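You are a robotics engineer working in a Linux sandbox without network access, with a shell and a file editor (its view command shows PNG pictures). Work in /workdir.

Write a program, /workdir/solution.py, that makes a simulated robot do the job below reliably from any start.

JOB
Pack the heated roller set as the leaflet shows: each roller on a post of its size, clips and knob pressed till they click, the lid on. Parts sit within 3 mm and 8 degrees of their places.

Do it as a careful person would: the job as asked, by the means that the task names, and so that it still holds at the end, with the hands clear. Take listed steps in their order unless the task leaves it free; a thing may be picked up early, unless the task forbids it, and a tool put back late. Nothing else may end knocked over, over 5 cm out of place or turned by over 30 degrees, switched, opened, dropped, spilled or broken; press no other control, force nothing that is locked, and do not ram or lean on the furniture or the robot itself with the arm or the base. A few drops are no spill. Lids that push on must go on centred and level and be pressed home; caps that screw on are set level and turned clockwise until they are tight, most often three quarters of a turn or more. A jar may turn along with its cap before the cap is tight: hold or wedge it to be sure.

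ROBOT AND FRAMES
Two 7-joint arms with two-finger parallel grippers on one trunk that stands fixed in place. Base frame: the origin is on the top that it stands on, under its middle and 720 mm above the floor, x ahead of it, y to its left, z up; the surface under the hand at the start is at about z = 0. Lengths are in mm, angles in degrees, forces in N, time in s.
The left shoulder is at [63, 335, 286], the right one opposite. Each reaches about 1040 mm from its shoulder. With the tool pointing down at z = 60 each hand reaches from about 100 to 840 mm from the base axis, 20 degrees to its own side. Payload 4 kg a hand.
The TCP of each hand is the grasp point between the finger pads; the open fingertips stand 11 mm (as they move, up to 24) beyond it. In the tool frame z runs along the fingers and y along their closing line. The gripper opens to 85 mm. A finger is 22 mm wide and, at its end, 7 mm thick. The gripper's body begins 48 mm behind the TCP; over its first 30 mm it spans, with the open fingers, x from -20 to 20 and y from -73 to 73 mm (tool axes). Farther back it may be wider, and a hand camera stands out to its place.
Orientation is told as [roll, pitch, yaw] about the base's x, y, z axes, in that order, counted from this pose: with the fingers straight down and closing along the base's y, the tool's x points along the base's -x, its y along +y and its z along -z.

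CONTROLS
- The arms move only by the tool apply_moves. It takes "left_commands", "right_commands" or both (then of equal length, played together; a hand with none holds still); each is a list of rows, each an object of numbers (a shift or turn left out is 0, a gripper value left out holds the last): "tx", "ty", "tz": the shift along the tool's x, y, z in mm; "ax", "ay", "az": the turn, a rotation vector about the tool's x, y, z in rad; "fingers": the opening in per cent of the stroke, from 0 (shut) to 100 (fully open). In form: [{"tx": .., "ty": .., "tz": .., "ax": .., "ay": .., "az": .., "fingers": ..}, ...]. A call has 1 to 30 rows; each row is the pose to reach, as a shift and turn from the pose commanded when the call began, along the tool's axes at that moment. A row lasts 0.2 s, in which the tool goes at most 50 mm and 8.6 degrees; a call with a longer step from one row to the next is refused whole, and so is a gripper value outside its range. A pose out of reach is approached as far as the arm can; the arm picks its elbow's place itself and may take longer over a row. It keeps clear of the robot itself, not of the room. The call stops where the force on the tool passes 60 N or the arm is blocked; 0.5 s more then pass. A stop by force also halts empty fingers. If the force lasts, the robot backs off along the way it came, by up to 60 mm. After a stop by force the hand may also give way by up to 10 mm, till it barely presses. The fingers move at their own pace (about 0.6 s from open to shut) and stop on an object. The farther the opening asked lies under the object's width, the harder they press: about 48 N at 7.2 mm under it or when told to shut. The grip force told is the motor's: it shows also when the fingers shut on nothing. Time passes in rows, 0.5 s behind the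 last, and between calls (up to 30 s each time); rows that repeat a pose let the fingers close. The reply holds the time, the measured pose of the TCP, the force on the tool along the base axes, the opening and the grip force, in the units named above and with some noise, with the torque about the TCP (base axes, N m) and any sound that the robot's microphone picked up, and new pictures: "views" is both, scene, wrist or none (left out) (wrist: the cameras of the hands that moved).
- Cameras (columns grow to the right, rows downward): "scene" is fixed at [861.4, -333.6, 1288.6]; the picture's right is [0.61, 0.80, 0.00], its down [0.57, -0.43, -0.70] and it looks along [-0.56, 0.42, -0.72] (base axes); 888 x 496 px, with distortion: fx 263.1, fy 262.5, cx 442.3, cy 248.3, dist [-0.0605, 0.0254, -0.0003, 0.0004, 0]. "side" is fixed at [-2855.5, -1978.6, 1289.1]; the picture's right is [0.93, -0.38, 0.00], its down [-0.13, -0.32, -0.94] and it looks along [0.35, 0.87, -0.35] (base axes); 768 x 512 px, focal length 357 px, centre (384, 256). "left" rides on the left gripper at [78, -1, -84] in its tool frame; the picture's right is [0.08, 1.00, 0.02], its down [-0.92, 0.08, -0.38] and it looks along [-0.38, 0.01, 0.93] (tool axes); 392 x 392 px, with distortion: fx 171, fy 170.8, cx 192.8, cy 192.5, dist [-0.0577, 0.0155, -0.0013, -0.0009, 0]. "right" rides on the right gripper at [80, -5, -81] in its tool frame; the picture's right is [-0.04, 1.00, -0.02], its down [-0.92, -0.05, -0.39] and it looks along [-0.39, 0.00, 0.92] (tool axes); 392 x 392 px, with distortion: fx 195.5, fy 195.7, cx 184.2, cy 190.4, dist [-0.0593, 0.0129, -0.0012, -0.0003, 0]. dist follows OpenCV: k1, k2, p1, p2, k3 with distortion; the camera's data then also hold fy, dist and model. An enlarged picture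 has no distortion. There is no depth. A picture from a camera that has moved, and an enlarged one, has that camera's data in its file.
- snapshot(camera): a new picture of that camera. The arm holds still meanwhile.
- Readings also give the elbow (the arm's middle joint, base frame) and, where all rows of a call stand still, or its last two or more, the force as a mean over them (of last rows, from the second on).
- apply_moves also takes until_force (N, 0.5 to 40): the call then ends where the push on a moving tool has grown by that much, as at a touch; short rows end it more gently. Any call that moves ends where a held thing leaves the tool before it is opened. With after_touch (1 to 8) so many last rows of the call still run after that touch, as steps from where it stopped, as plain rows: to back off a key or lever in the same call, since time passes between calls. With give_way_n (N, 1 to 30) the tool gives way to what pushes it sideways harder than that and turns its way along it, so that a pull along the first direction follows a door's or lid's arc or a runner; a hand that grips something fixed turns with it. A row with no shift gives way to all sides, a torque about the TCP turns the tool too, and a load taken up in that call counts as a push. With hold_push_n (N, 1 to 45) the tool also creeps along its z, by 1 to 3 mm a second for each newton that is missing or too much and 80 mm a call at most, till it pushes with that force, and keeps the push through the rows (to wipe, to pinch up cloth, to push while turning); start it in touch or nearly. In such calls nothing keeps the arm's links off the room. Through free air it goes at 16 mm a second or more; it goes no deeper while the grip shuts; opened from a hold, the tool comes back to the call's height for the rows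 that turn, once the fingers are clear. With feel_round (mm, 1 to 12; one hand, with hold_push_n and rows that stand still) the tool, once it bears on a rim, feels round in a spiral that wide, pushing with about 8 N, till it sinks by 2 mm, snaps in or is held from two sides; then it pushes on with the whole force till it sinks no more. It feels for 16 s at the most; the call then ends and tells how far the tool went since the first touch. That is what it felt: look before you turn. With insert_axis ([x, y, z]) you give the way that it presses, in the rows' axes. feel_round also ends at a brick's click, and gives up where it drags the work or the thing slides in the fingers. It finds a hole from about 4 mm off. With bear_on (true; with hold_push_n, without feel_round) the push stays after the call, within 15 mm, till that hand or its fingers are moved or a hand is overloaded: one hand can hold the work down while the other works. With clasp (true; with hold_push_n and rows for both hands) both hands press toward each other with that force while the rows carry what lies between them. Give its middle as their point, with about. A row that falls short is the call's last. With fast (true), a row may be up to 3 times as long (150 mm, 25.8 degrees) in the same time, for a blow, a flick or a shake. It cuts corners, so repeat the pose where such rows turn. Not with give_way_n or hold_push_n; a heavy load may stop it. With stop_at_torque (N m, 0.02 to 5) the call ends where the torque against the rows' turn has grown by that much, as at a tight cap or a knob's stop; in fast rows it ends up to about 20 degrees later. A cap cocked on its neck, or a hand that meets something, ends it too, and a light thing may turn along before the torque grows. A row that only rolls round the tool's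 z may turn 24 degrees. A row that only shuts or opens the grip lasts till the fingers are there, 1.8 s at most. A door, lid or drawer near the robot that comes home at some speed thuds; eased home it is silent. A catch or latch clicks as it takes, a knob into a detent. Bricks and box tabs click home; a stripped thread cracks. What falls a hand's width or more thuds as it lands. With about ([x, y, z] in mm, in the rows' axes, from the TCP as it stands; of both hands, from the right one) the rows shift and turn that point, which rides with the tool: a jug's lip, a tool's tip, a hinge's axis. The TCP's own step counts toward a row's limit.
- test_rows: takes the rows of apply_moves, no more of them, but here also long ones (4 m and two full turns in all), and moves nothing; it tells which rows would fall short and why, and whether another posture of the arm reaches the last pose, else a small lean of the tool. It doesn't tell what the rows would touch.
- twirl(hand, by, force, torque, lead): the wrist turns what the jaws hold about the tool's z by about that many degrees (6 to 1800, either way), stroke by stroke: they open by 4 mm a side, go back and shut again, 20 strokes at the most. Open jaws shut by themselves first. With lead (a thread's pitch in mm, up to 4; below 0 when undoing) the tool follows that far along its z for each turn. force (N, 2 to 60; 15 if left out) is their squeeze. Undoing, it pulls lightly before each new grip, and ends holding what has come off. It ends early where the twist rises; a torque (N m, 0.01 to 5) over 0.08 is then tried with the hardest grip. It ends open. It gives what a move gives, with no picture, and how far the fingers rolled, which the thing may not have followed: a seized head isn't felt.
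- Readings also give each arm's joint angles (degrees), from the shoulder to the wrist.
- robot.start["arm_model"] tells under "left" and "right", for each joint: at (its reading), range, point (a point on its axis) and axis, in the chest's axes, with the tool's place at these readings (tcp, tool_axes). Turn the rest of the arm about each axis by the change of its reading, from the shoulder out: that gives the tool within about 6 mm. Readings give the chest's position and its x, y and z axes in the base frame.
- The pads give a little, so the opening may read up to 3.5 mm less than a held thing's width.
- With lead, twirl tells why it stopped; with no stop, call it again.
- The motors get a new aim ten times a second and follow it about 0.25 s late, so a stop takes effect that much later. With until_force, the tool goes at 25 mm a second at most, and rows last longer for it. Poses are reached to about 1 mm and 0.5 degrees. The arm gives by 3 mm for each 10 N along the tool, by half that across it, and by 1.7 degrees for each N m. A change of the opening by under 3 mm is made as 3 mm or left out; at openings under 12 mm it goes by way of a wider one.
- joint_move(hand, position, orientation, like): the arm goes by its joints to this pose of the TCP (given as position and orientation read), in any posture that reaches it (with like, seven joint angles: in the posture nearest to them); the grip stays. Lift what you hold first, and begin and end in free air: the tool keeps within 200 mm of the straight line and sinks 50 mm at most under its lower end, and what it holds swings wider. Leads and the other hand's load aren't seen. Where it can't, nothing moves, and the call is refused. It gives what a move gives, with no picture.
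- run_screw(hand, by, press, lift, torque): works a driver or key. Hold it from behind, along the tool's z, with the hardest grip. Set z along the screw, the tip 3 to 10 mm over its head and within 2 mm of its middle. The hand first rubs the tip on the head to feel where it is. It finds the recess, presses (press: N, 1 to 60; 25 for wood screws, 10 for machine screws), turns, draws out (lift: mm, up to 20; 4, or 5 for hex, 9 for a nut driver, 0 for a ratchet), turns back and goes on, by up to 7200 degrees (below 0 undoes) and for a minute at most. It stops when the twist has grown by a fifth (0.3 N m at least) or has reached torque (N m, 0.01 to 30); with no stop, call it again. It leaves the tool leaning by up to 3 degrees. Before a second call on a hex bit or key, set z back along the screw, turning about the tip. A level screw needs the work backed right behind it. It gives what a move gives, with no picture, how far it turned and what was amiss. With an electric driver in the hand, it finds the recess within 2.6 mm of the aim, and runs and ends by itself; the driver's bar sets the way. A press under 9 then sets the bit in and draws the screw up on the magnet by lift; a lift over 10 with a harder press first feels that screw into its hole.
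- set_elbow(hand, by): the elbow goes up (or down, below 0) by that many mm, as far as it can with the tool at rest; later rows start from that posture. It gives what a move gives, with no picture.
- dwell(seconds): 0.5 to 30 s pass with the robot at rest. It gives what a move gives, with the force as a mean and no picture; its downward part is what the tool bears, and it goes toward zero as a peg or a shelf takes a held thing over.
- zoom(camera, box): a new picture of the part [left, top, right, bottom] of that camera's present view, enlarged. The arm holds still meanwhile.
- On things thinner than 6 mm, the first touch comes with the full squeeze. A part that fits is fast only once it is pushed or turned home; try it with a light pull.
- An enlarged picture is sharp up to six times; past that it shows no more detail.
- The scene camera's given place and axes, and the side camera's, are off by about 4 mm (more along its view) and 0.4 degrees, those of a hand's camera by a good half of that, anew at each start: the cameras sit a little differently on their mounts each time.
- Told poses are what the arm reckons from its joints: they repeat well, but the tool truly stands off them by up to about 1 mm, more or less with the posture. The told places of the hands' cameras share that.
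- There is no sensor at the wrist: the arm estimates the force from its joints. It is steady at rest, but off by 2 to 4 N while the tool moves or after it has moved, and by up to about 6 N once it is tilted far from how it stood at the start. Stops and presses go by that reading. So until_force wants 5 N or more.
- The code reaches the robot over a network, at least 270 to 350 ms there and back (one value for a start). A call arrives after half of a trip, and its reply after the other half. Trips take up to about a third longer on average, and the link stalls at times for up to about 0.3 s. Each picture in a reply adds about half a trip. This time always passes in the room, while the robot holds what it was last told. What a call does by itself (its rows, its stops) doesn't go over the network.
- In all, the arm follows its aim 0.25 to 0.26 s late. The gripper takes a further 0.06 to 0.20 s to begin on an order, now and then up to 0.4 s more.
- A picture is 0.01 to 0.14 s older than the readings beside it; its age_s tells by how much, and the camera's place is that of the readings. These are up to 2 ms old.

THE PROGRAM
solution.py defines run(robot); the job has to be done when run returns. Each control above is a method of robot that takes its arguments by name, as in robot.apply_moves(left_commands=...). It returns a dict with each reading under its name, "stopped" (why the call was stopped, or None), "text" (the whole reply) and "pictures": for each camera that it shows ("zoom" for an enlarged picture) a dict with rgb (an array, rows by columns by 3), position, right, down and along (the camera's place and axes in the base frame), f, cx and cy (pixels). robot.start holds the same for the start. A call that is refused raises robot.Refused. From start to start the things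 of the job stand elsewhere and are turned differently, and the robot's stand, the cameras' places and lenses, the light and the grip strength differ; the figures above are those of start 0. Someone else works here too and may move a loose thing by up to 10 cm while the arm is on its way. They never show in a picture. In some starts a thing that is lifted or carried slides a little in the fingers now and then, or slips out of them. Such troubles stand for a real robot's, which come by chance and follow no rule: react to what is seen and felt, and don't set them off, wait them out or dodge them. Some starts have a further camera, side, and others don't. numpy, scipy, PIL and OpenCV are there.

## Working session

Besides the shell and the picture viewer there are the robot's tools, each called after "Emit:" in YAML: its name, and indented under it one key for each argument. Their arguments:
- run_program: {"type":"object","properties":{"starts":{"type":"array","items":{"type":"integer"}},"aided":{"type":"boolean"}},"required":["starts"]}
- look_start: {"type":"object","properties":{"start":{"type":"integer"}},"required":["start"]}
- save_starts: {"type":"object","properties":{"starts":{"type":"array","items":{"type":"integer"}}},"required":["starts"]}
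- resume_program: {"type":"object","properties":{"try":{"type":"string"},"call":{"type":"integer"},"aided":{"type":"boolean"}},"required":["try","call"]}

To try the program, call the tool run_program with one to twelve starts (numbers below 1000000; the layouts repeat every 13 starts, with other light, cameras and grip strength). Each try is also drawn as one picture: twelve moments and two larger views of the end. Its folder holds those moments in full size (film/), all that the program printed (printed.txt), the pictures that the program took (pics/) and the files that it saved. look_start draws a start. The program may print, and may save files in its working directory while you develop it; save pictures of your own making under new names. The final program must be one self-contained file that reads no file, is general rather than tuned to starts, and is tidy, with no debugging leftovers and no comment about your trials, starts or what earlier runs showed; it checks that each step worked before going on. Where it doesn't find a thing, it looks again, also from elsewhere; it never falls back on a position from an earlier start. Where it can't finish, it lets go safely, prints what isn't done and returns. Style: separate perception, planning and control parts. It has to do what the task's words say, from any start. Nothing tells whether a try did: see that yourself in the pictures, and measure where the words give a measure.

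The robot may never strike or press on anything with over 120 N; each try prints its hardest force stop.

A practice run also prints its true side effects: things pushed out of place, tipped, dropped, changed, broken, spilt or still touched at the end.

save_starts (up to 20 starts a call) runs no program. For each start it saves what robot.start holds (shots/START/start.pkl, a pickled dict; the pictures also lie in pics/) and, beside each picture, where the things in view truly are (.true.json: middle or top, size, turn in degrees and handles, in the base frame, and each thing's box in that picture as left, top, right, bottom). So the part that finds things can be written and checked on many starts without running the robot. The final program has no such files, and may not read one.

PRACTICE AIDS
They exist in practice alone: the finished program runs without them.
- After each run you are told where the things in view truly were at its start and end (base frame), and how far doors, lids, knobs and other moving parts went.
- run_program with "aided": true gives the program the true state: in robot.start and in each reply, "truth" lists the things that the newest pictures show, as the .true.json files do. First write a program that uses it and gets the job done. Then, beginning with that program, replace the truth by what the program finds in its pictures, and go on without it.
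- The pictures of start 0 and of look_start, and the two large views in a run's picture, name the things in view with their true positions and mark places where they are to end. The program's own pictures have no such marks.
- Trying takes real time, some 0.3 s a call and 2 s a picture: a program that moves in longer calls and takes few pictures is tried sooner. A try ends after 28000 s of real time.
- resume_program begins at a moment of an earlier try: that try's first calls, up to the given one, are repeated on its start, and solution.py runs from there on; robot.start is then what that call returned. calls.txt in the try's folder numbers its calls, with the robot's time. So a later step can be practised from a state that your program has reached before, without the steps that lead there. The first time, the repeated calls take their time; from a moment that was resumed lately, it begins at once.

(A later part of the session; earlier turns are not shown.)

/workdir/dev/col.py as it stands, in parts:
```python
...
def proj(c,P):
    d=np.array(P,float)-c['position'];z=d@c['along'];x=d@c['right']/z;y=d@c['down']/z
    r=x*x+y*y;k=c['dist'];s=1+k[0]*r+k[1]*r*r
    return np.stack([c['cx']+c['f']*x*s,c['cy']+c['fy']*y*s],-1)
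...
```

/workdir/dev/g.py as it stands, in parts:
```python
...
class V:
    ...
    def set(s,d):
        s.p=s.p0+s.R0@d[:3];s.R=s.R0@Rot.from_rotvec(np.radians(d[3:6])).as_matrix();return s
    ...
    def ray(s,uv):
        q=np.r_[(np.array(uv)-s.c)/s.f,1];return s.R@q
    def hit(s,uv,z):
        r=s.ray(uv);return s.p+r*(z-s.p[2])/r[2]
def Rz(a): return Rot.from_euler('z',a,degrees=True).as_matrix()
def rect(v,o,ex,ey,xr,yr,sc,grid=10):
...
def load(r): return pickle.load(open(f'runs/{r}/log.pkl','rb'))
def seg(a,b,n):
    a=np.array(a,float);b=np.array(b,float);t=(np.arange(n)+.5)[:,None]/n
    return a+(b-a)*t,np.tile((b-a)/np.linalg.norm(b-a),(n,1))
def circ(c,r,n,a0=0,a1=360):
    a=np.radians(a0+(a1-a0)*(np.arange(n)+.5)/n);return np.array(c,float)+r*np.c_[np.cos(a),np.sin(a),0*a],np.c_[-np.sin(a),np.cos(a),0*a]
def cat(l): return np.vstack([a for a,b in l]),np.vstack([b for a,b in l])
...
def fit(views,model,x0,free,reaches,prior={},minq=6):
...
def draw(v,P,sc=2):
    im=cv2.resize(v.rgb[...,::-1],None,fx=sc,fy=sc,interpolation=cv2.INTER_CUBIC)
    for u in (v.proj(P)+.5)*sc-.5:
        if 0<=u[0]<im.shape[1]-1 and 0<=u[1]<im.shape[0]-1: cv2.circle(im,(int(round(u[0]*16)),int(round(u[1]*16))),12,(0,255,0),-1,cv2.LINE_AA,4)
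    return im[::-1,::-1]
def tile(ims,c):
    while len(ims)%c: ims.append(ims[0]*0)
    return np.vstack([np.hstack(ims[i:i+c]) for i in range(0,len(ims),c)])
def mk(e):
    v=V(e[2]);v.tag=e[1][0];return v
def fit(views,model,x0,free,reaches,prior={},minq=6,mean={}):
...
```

View /workdir/pics/b.png

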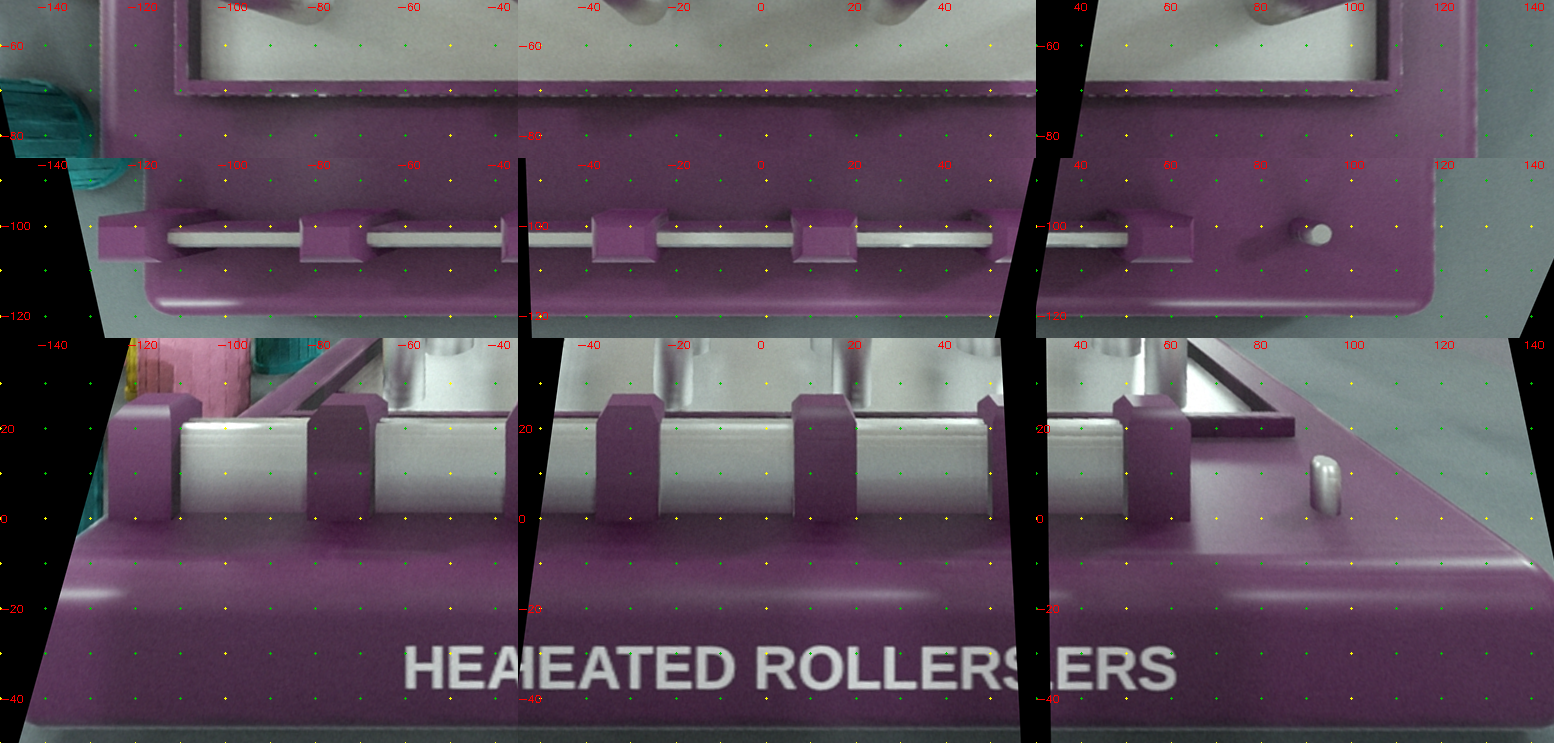

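```bash
cd /workdir && cat > dev/t4.py <<'EOF'
from g import *
L=load('006_start0');X=pickle.load(open('dev/x3.pkl','rb'))
cal={k:v for k,v in X.items() if k[0] in 'lr' and k[1:].isdigit()}
D={h:np.array([X[h+str(i)] for i in range(6)]) for h in 'lr'}
def vv(i): v=mk(L[i]);return v.set(D[v.tag])
for i,c,ro,ri in((35,(378,351),19,12.5),(36,(390,462),15,9),(37,(360,390),11.5,6.5)):
    m=lambda x,v:cat([circ([x['x'],x['y'],x['z']],x[k],40) for k in('ro','ri')])
    fit([vv(i)],m,dict(x=c[0],y=c[1],z=72,ro=ro,ri=ri,**cal),['x','y','ro','ri'],[6,3,2])
R=Rz(2.1)
a=[rect(vv(20),[352,-253,50],-R[:,1],R[:,0],(-25,25),(-25,25),7.5,5),rect(vv(22),[347,-253,12],-R[:,1],R[:,2],(-25,25),(-5,45),7.5,5),rect(vv(26),np.array([349,-153,12])+R[:,1]*14,-R[:,0],R[:,2],(-25,25),(-5,45),7.5,5),rect(vv(17),[447,-197,103],-R[:,1],R[:,0],(-30,20),(-25,25),7.5,5)]
def sil(c,r,z0,z1,v,n=30):
    d=np.array(c[:2])-v.p0[:2];a=np.degrees(np.arctan2(d[1],d[0]));return a
def knob(x,v):
    a=sil([355,-351],0,0,0,v);l=[circ([x['x'],x['y'],x['z']],x['r2'],24,a-70,a+70),circ([x['x'],x['y'],x['z0']],x['r3'],24,a+120,a+240)]
    d=np.linalg.norm(v.p0[:2]-[355,-351]);b=90+np.degrees(np.arcsin(15/d))
    for s in(1,-1):
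        p=np.array([x['x'],x['y'],0])+Rz(a+s*b)[:,0]*x['r'];l.append(seg(p+[0,0,15],p+[0,0,25],8))
    return cat(l)
vs=[vv(21),vv(23)]
x=fit(vs,knob,dict(x=355,y=-351,z=28,z0=13,r=14,r2=13.5,r3=13.5,**cal),['x','y'],[30,20,10])
x=fit(vs,knob,x,['x','y','z','r','r2','r3'],[8,5,3,2])
b=[draw(v,knob(x,v)[0],375/392) for v in vs]
b+=[rect(vv(19),np.array([447,-197,12])-R[:,0]*7,-R[:,1],R[:,2],(-30,20),(55,105),7.5,5),rect(vv(25),np.array([447,-197,12])+R[:,1]*25,-R[:,0],R[:,2],(-25,25),(55,105),7.5,5)]
# gripper
R=Rz(-29.8);o=np.array([488.3,30.6,239.7])
c=[rect(vv(i),o-R[:,0]*11,-R[:,1],R[:,2],(-75,75),(-35,115),2.5) for i in(38,39,40)]+[rect(vv(41),o,-R[:,1],R[:,2],(-110,77.5),(-35,152.5),2)]
cv2.imwrite('pics/a.png',tile([i[:375,:375] for i in a+b+c],4))
# leaflet
EOF
python3 dev/t4.py
```

```text
n 80 med 0.13 in 1.00
x=377.12 y=351.56 ro=18.98 ri=12.38
n 80 med 0.15 in 0.99
x=388.80 y=462.07 ro=14.94 ri=9.40
n 80 med 0.09 in 1.00
x=359.12 y=390.98 ro=11.54 ri=6.61Traceback (most recent call last):
  File "/workdir/dev/t4.py", line 20, in <module>
    x=fit(vs,knob,dict(x=355,y=-351,z=28,z0=13,r=14,r2=13.5,r3=13.5,**cal),['x','y'],[30,20,10])
                  ~~~~^^^^^^^^^^^^^^^^^^^^^^^^^^^^^^^^^^^^^^^^^^^^^^^^^^^^
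TypeError: dict() got multiple values for keyword argument 'r2'
```

View /workdir/pics/a.png

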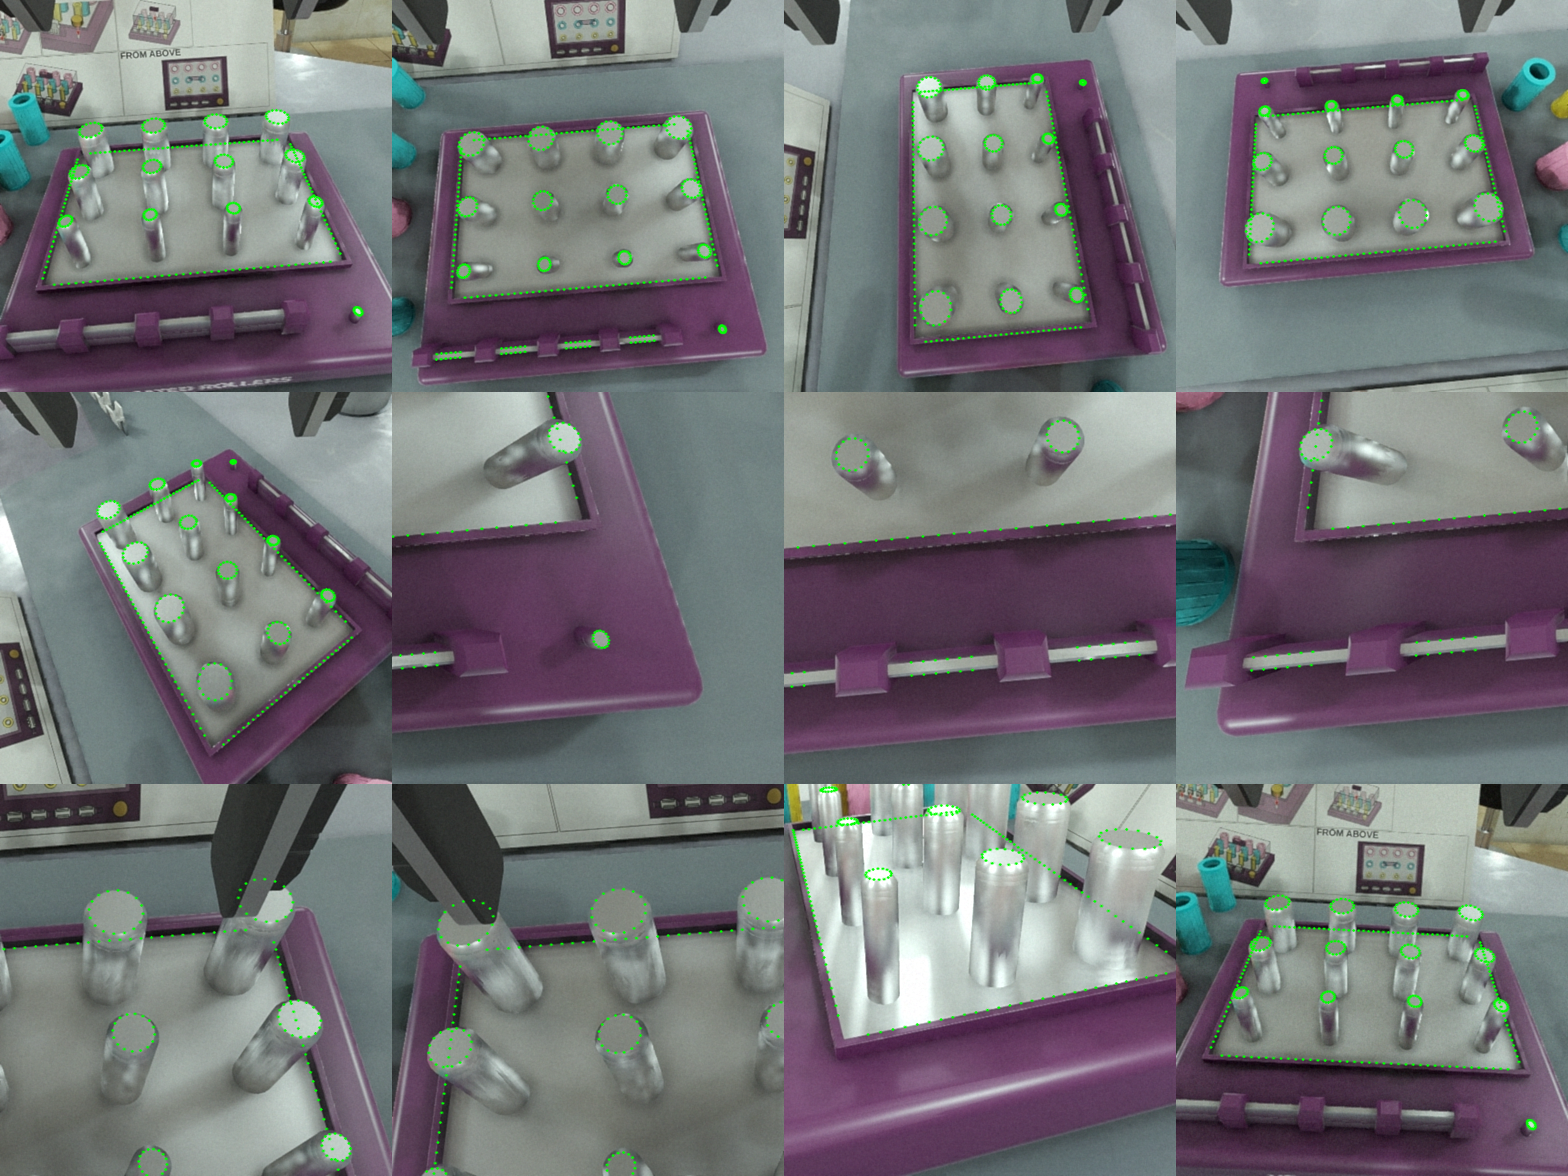

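```bash
cd /workdir && sed -i "s/'r2'/'q2'/g; s/'r3'/'q3'/g; s/r2=13.5,r3=13.5/q2=13.5,q3=13.5/" dev/t4.py && python3 dev/t4.py
```

```text
n 80 med 0.13 in 1.00
x=377.12 y=351.56 ro=18.98 ri=12.38
n 80 med 0.15 in 0.99
x=388.80 y=462.07 ro=14.94 ri=9.40
n 80 med 0.09 in 1.00
x=359.12 y=390.98 ro=11.54 ri=6.61
n 128 med 1.93 in 0.32
x=361.26 y=-353.75
n 127 med 0.35 in 0.77
x=361.45 y=-354.28 z=28.31 r=14.34 q2=13.12 q3=14.58
```

View /workdir/pics/a.png

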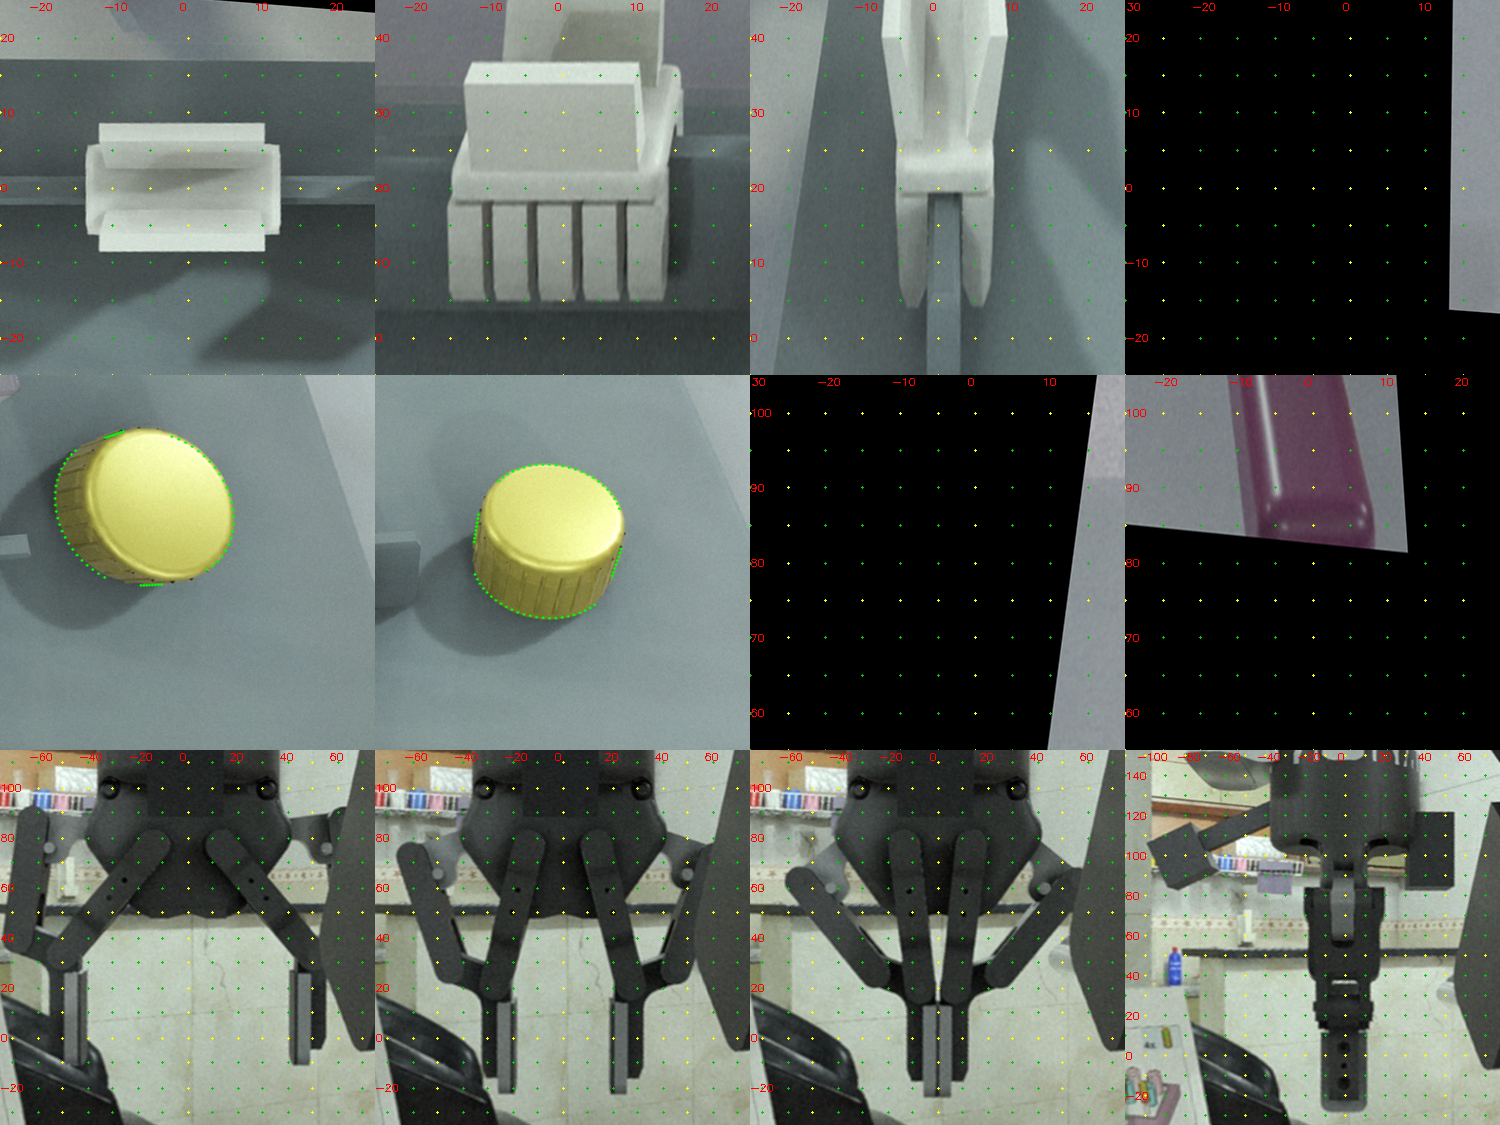

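```bash
cd /workdir && cat > dev/t5.py <<'EOF'
from g import *
L=load('006_start0');X=pickle.load(open('dev/x3.pkl','rb'))
cal={k:v for k,v in X.items() if k[0] in 'lr' and k[1:].isdigit()}
D={h:np.array([X[h+str(i)] for i in range(6)]) for h in 'lr'}
def vv(i): v=mk(L[i]);return v.set(D[v.tag])
R=Rz(2.1);o=np.array([472,-248,12.])
a=[rect(vv(17),o+[0,0,89],-R[:,1],R[:,0],(-31,31.5),(-31,31.5),6,5),rect(vv(19),o-R[:,0]*6,-R[:,1],R[:,2],(-31,31.5),(50,112.5),6,5),rect(vv(16),o+[0,0,73],-R[:,1],R[:,0],(-125,125),(-125,125),1.5,25),rect(vv(18),o-R[:,0]*75,-R[:,1],R[:,2],(-125,125),(-75,175),1.5,25)]
S=pickle.load(open('shots/0/start.pkl','rb'))
b=[]
for i in(2,9,10,30):
    v=vv(i);h=L[i][1];c=S['pictures'][h];Rt=Rot.from_euler('xyz',S[h+'_orientation'],degrees=True).as_matrix()@np.diag([-1,1,-1.])
    v.p0=Rt.T@(c['position']-S[h+'_position']);v.R0=Rt.T@np.c_[c['right'],c['down'],c['along']];v.set(D[v.tag])
    l=[]
    for s in(1,-1): l+=[seg([11,s*42.6,11],[-11,s*42.6,11],8),seg([11,s*42.6,11],[11,s*49.6,11],3),seg([11,s*42.6,11],[11,s*42.6,-15],8),seg([-11,s*42.6,11],[-11,s*42.6,-15],8),seg([11,s*49.6,11],[11,s*49.6,-15],8)]
    im=draw(v,cat(l)[0],3)
    b.append(im[200:575,200:575] if i==2 else im[:375,600:975] if i==9 else im[50:425,:375] if i==10 else im[200:575,650:1025])
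cv2.imwrite('pics/a.png',tile([i[:375,:375] for i in a+b],4))
# leaflet by features
s=cv2.SIFT_create();v1,v2=vv(2),vv(30)
import json
def fromrun(r,n):
    p=json.load(open(f'runs/{r}/pics/{n}.json'));p['rgb']=cv2.imread(f'runs/{r}/pics/{n}.png')[...,::-1];return V(p,D['r'])
v1=fromrun('003_start0','002_right')
for uv in ((549-428,549-428),(549-73,549-449),(549-418,549-175),(549-47,549-192)):
    uv=np.array(uv)/1.4;print(v1.hit(uv,10),v1.p,v1.ray(uv))
EOF
python3 dev/t5.py
```

```text
[556.92  47.02  10.  ] [382.61 192.48 322.49] [ 0.56 -0.47 -1.  ]
[551.6  451.25  10.  ] [382.61 192.48 322.49] [ 0.54  0.83 -1.01]
[1897.59 -493.32   10.  ] [382.61 192.48 322.49] [ 1.05 -0.47 -0.22]
[1948.04 1517.29   10.  ] [382.61 192.48 322.49] [ 1.04  0.88 -0.21]
```

View /workdir/pics/a.png

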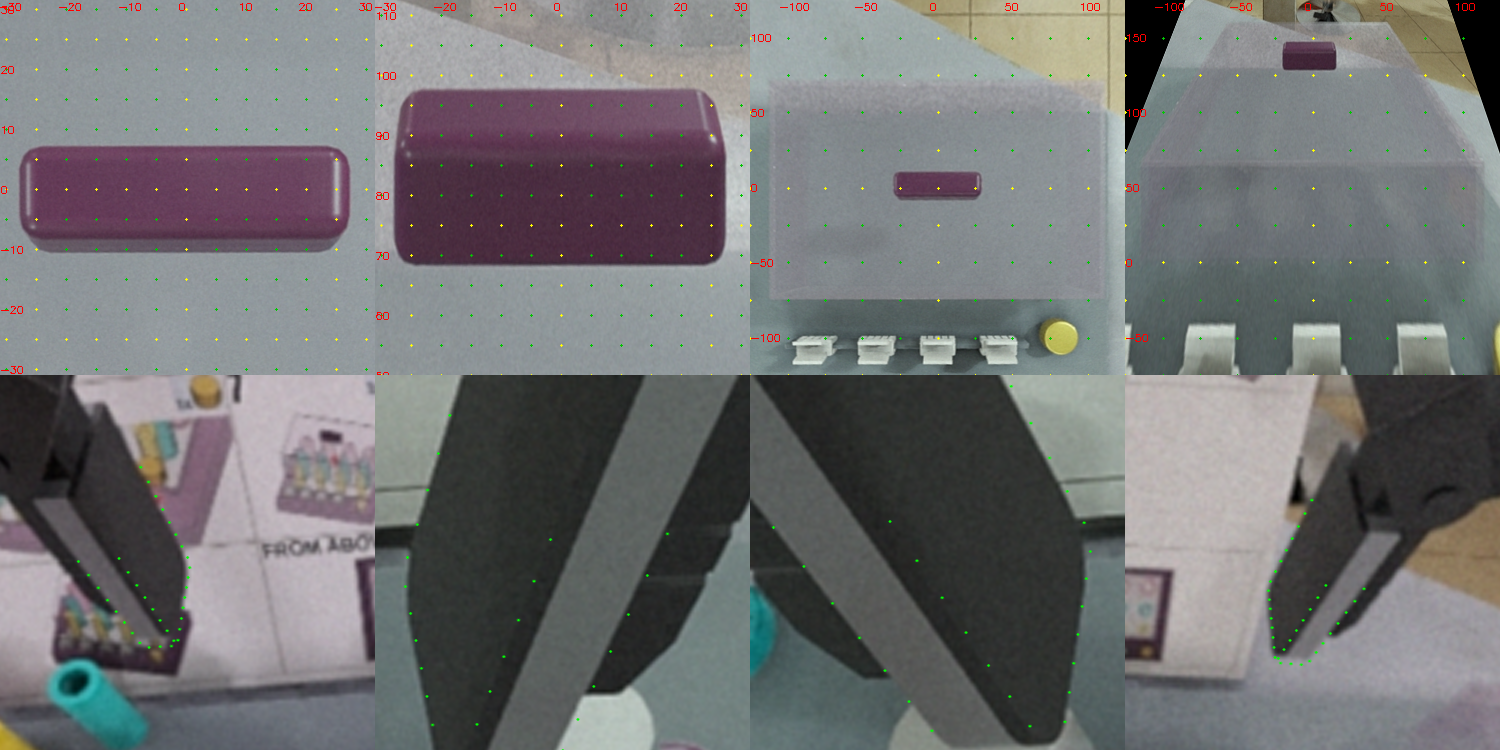

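```bash
cd /workdir && df -h . | tail -1 && cat > dev/col2.py <<'EOF'
import pickle,numpy as np,cv2
def ramp(v,a,b): return np.clip((v-a)/(b-a),0,1)
def maps(rgb):
    L=np.log(cv2.GaussianBlur(rgb.astype(np.float32),(0,0),.7)+12)
    lum=L.mean(2);mag=(L[...,0]+L[...,2])/2-L[...,1];warm=L[...,0]-L[...,2]
    m=(lum>4.3)&(lum<5.5)&(abs(mag)<.2)&(abs(warm)<.25)
    mag=mag-np.median(mag[m]);warm=warm-np.median(warm[m]);lum=lum-np.median(lum[m])
    return lum,mag,warm
import json
from col import proj
a=np.linspace(0,6.28,16)
def samp(c,M,P):
    uv=np.round(proj(c,P)-0.5).astype(int).reshape(-1,2);ok=(uv>=0).all(1)&(uv<392).all(1)
    return M[uv[ok,1],uv[ok,0]]
f=lambda p:'%5.2f %5.2f %5.2f'%tuple(np.median(p,0))
print()
for s in range(20):
    d=pickle.load(open(f'shots/{s}/start.pkl','rb'));T=json.load(open(f'shots/{s}/pics/000_scene.true.json'))['things']
    c=d['pictures']['left'];o=[];M=np.dstack(maps(c['rgb']))
    for k in('jumbo','large','small'):
        o.append(f(np.vstack([samp(c,M,np.array(t['centre'])+np.c_[np.cos(a)*(t['size'][0]/2-3),np.sin(a)*(t['size'][0]/2-3),a*0+30]) for t in T if t['name'].startswith(k)])))
    c=d['pictures']['right'];L=[t for t in T if 'lid' in t['name']][0];M=np.dstack(maps(c['rgb']))
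    o.append(f(samp(c,M,np.array(L['centre'])+np.array([[-30,y,20] for y in range(40,100,3)]))))
    o.append(f(M[M[...,1]>.2]))
    j=[t for t in T if 'jumbo' in t['name']][1]
    p=samp(c,M,np.array(j['centre'])+np.array([[x,-19,z] for x in(-5,0,5) for z in (5,15,25)]))
    o.append(f(p) if len(p) else '')
    print('%2d'%s,' | '.join(o))
EOF
python3 dev/col2.py | tail -20
```

```text
/dev/vda        252G  1.6G   80G   2% /
 0  0.14  0.20  0.16 | -0.23 -0.49 -0.98 | -0.15 -0.45  1.05 | -0.00  0.03  0.00 | -0.61  0.32  0.06 | -0.01  0.31  0.19
 1  0.07  0.21  0.06 | -0.30 -0.40 -0.70 | -0.21 -0.33  0.86 |  0.15  0.03 -0.01 | -0.57  0.37  0.17 |  0.05  0.31  0.14
 2  0.09  0.22  0.14 | -0.23 -0.42 -0.90 | -0.20 -0.42  0.98 |  0.01  0.04 -0.01 | -0.92  0.32  0.12 | -0.26  0.32  0.22
 3  0.27  0.17  0.10 | -0.03 -0.35 -0.61 |  0.08 -0.28  0.74 |  0.09  0.02 -0.01 | -0.57  0.43  0.07 | 
 4  0.12  0.18  0.09 | -0.14 -0.41 -0.76 | -0.07 -0.37  0.90 |  0.11  0.02 -0.00 | -0.62  0.34  0.06 |  0.07  0.23  0.14
 5  0.00  0.22  0.15 | -0.26 -0.45 -0.94 | -0.31 -0.44  1.02 |  0.15  0.03 -0.01 | -0.70  0.29  0.14 | -0.09  0.25  0.24
 6  0.20  0.22  0.08 | -0.09 -0.39 -0.63 |  0.02 -0.30  0.83 |  0.08  0.03 -0.01 | -0.68  0.36  0.09 | -0.03  0.32  0.22
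 7  0.17  0.23  0.11 | -0.29 -0.50 -0.85 | -0.20 -0.40  1.08 |  0.11  0.03  0.00 | -0.61  0.37  0.12 | 
 8  0.27  0.24  0.08 | -0.12 -0.55 -0.82 |  0.02 -0.34  0.97 |  0.06  0.03 -0.00 | -0.62  0.37  0.12 |  0.06  0.32  0.15
 9  0.24  0.21  0.10 | -0.16 -0.53 -0.73 |  0.02 -0.30  0.89 |  0.15  0.02  0.00 | -0.70  0.33  0.10 | -0.19  0.32  0.17
10  0.01  0.21  0.12 | -0.29 -0.46 -0.95 | -0.27 -0.47  1.07 |  0.04  0.03 -0.01 | -0.60  0.37  0.09 |  0.00  0.27  0.20
11 -0.07  0.20  0.11 | -0.39 -0.33 -0.71 | -0.34 -0.33  0.75 | -0.05  0.04 -0.02 | -0.75  0.35  0.10 | -0.10  0.28  0.22
12  0.32  0.17  0.15 |  0.10 -0.32 -0.77 |  0.05 -0.53  1.11 |  0.22  0.02 -0.02 | -0.69  0.40  0.18 | -0.05  0.28  0.25
13  0.03  0.19  0.14 | -0.28 -0.47 -0.76 | -0.20 -0.32  0.87 |  0.10  0.03  0.01 | -0.67  0.32  0.18 |  0.00  0.26  0.17
14  0.10  0.18  0.15 | -0.14 -0.27 -0.65 | -0.10 -0.33  0.76 |  0.07  0.03 -0.02 | -0.70  0.43  0.04 | -0.06  0.24  0.19
15  0.21  0.21  0.13 | -0.08 -0.41 -0.76 | -0.03 -0.37  0.93 |  0.12  0.03  0.00 | -0.74  0.45  0.07 | -0.00  0.38  0.19
16  0.19  0.21  0.15 | -0.18 -0.47 -1.05 | -0.18 -0.57  1.23 |  0.25  0.02 -0.00 | -0.63  0.40  0.10 |  0.05  0.32  0.25
17  0.17  0.23  0.15 | -0.14 -0.41 -0.90 | -0.18 -0.54  1.20 |  0.18  0.03  0.00 | -0.54  0.42  0.17 | 
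18  0.12  0.23  0.19 | -0.27 -0.50 -0.96 | -0.15 -0.42  1.08 |  0.06  0.04 -0.01 | -0.55  0.36  0.15 | -0.12  0.31  0.26
19 -0.12  0.15  0.11 | -0.43 -0.31 -0.83 | -0.34 -0.48  0.96 |  0.06  0.03 -0.00 | -0.65  0.40  0.15 | -0.14  0.21  0.22
```

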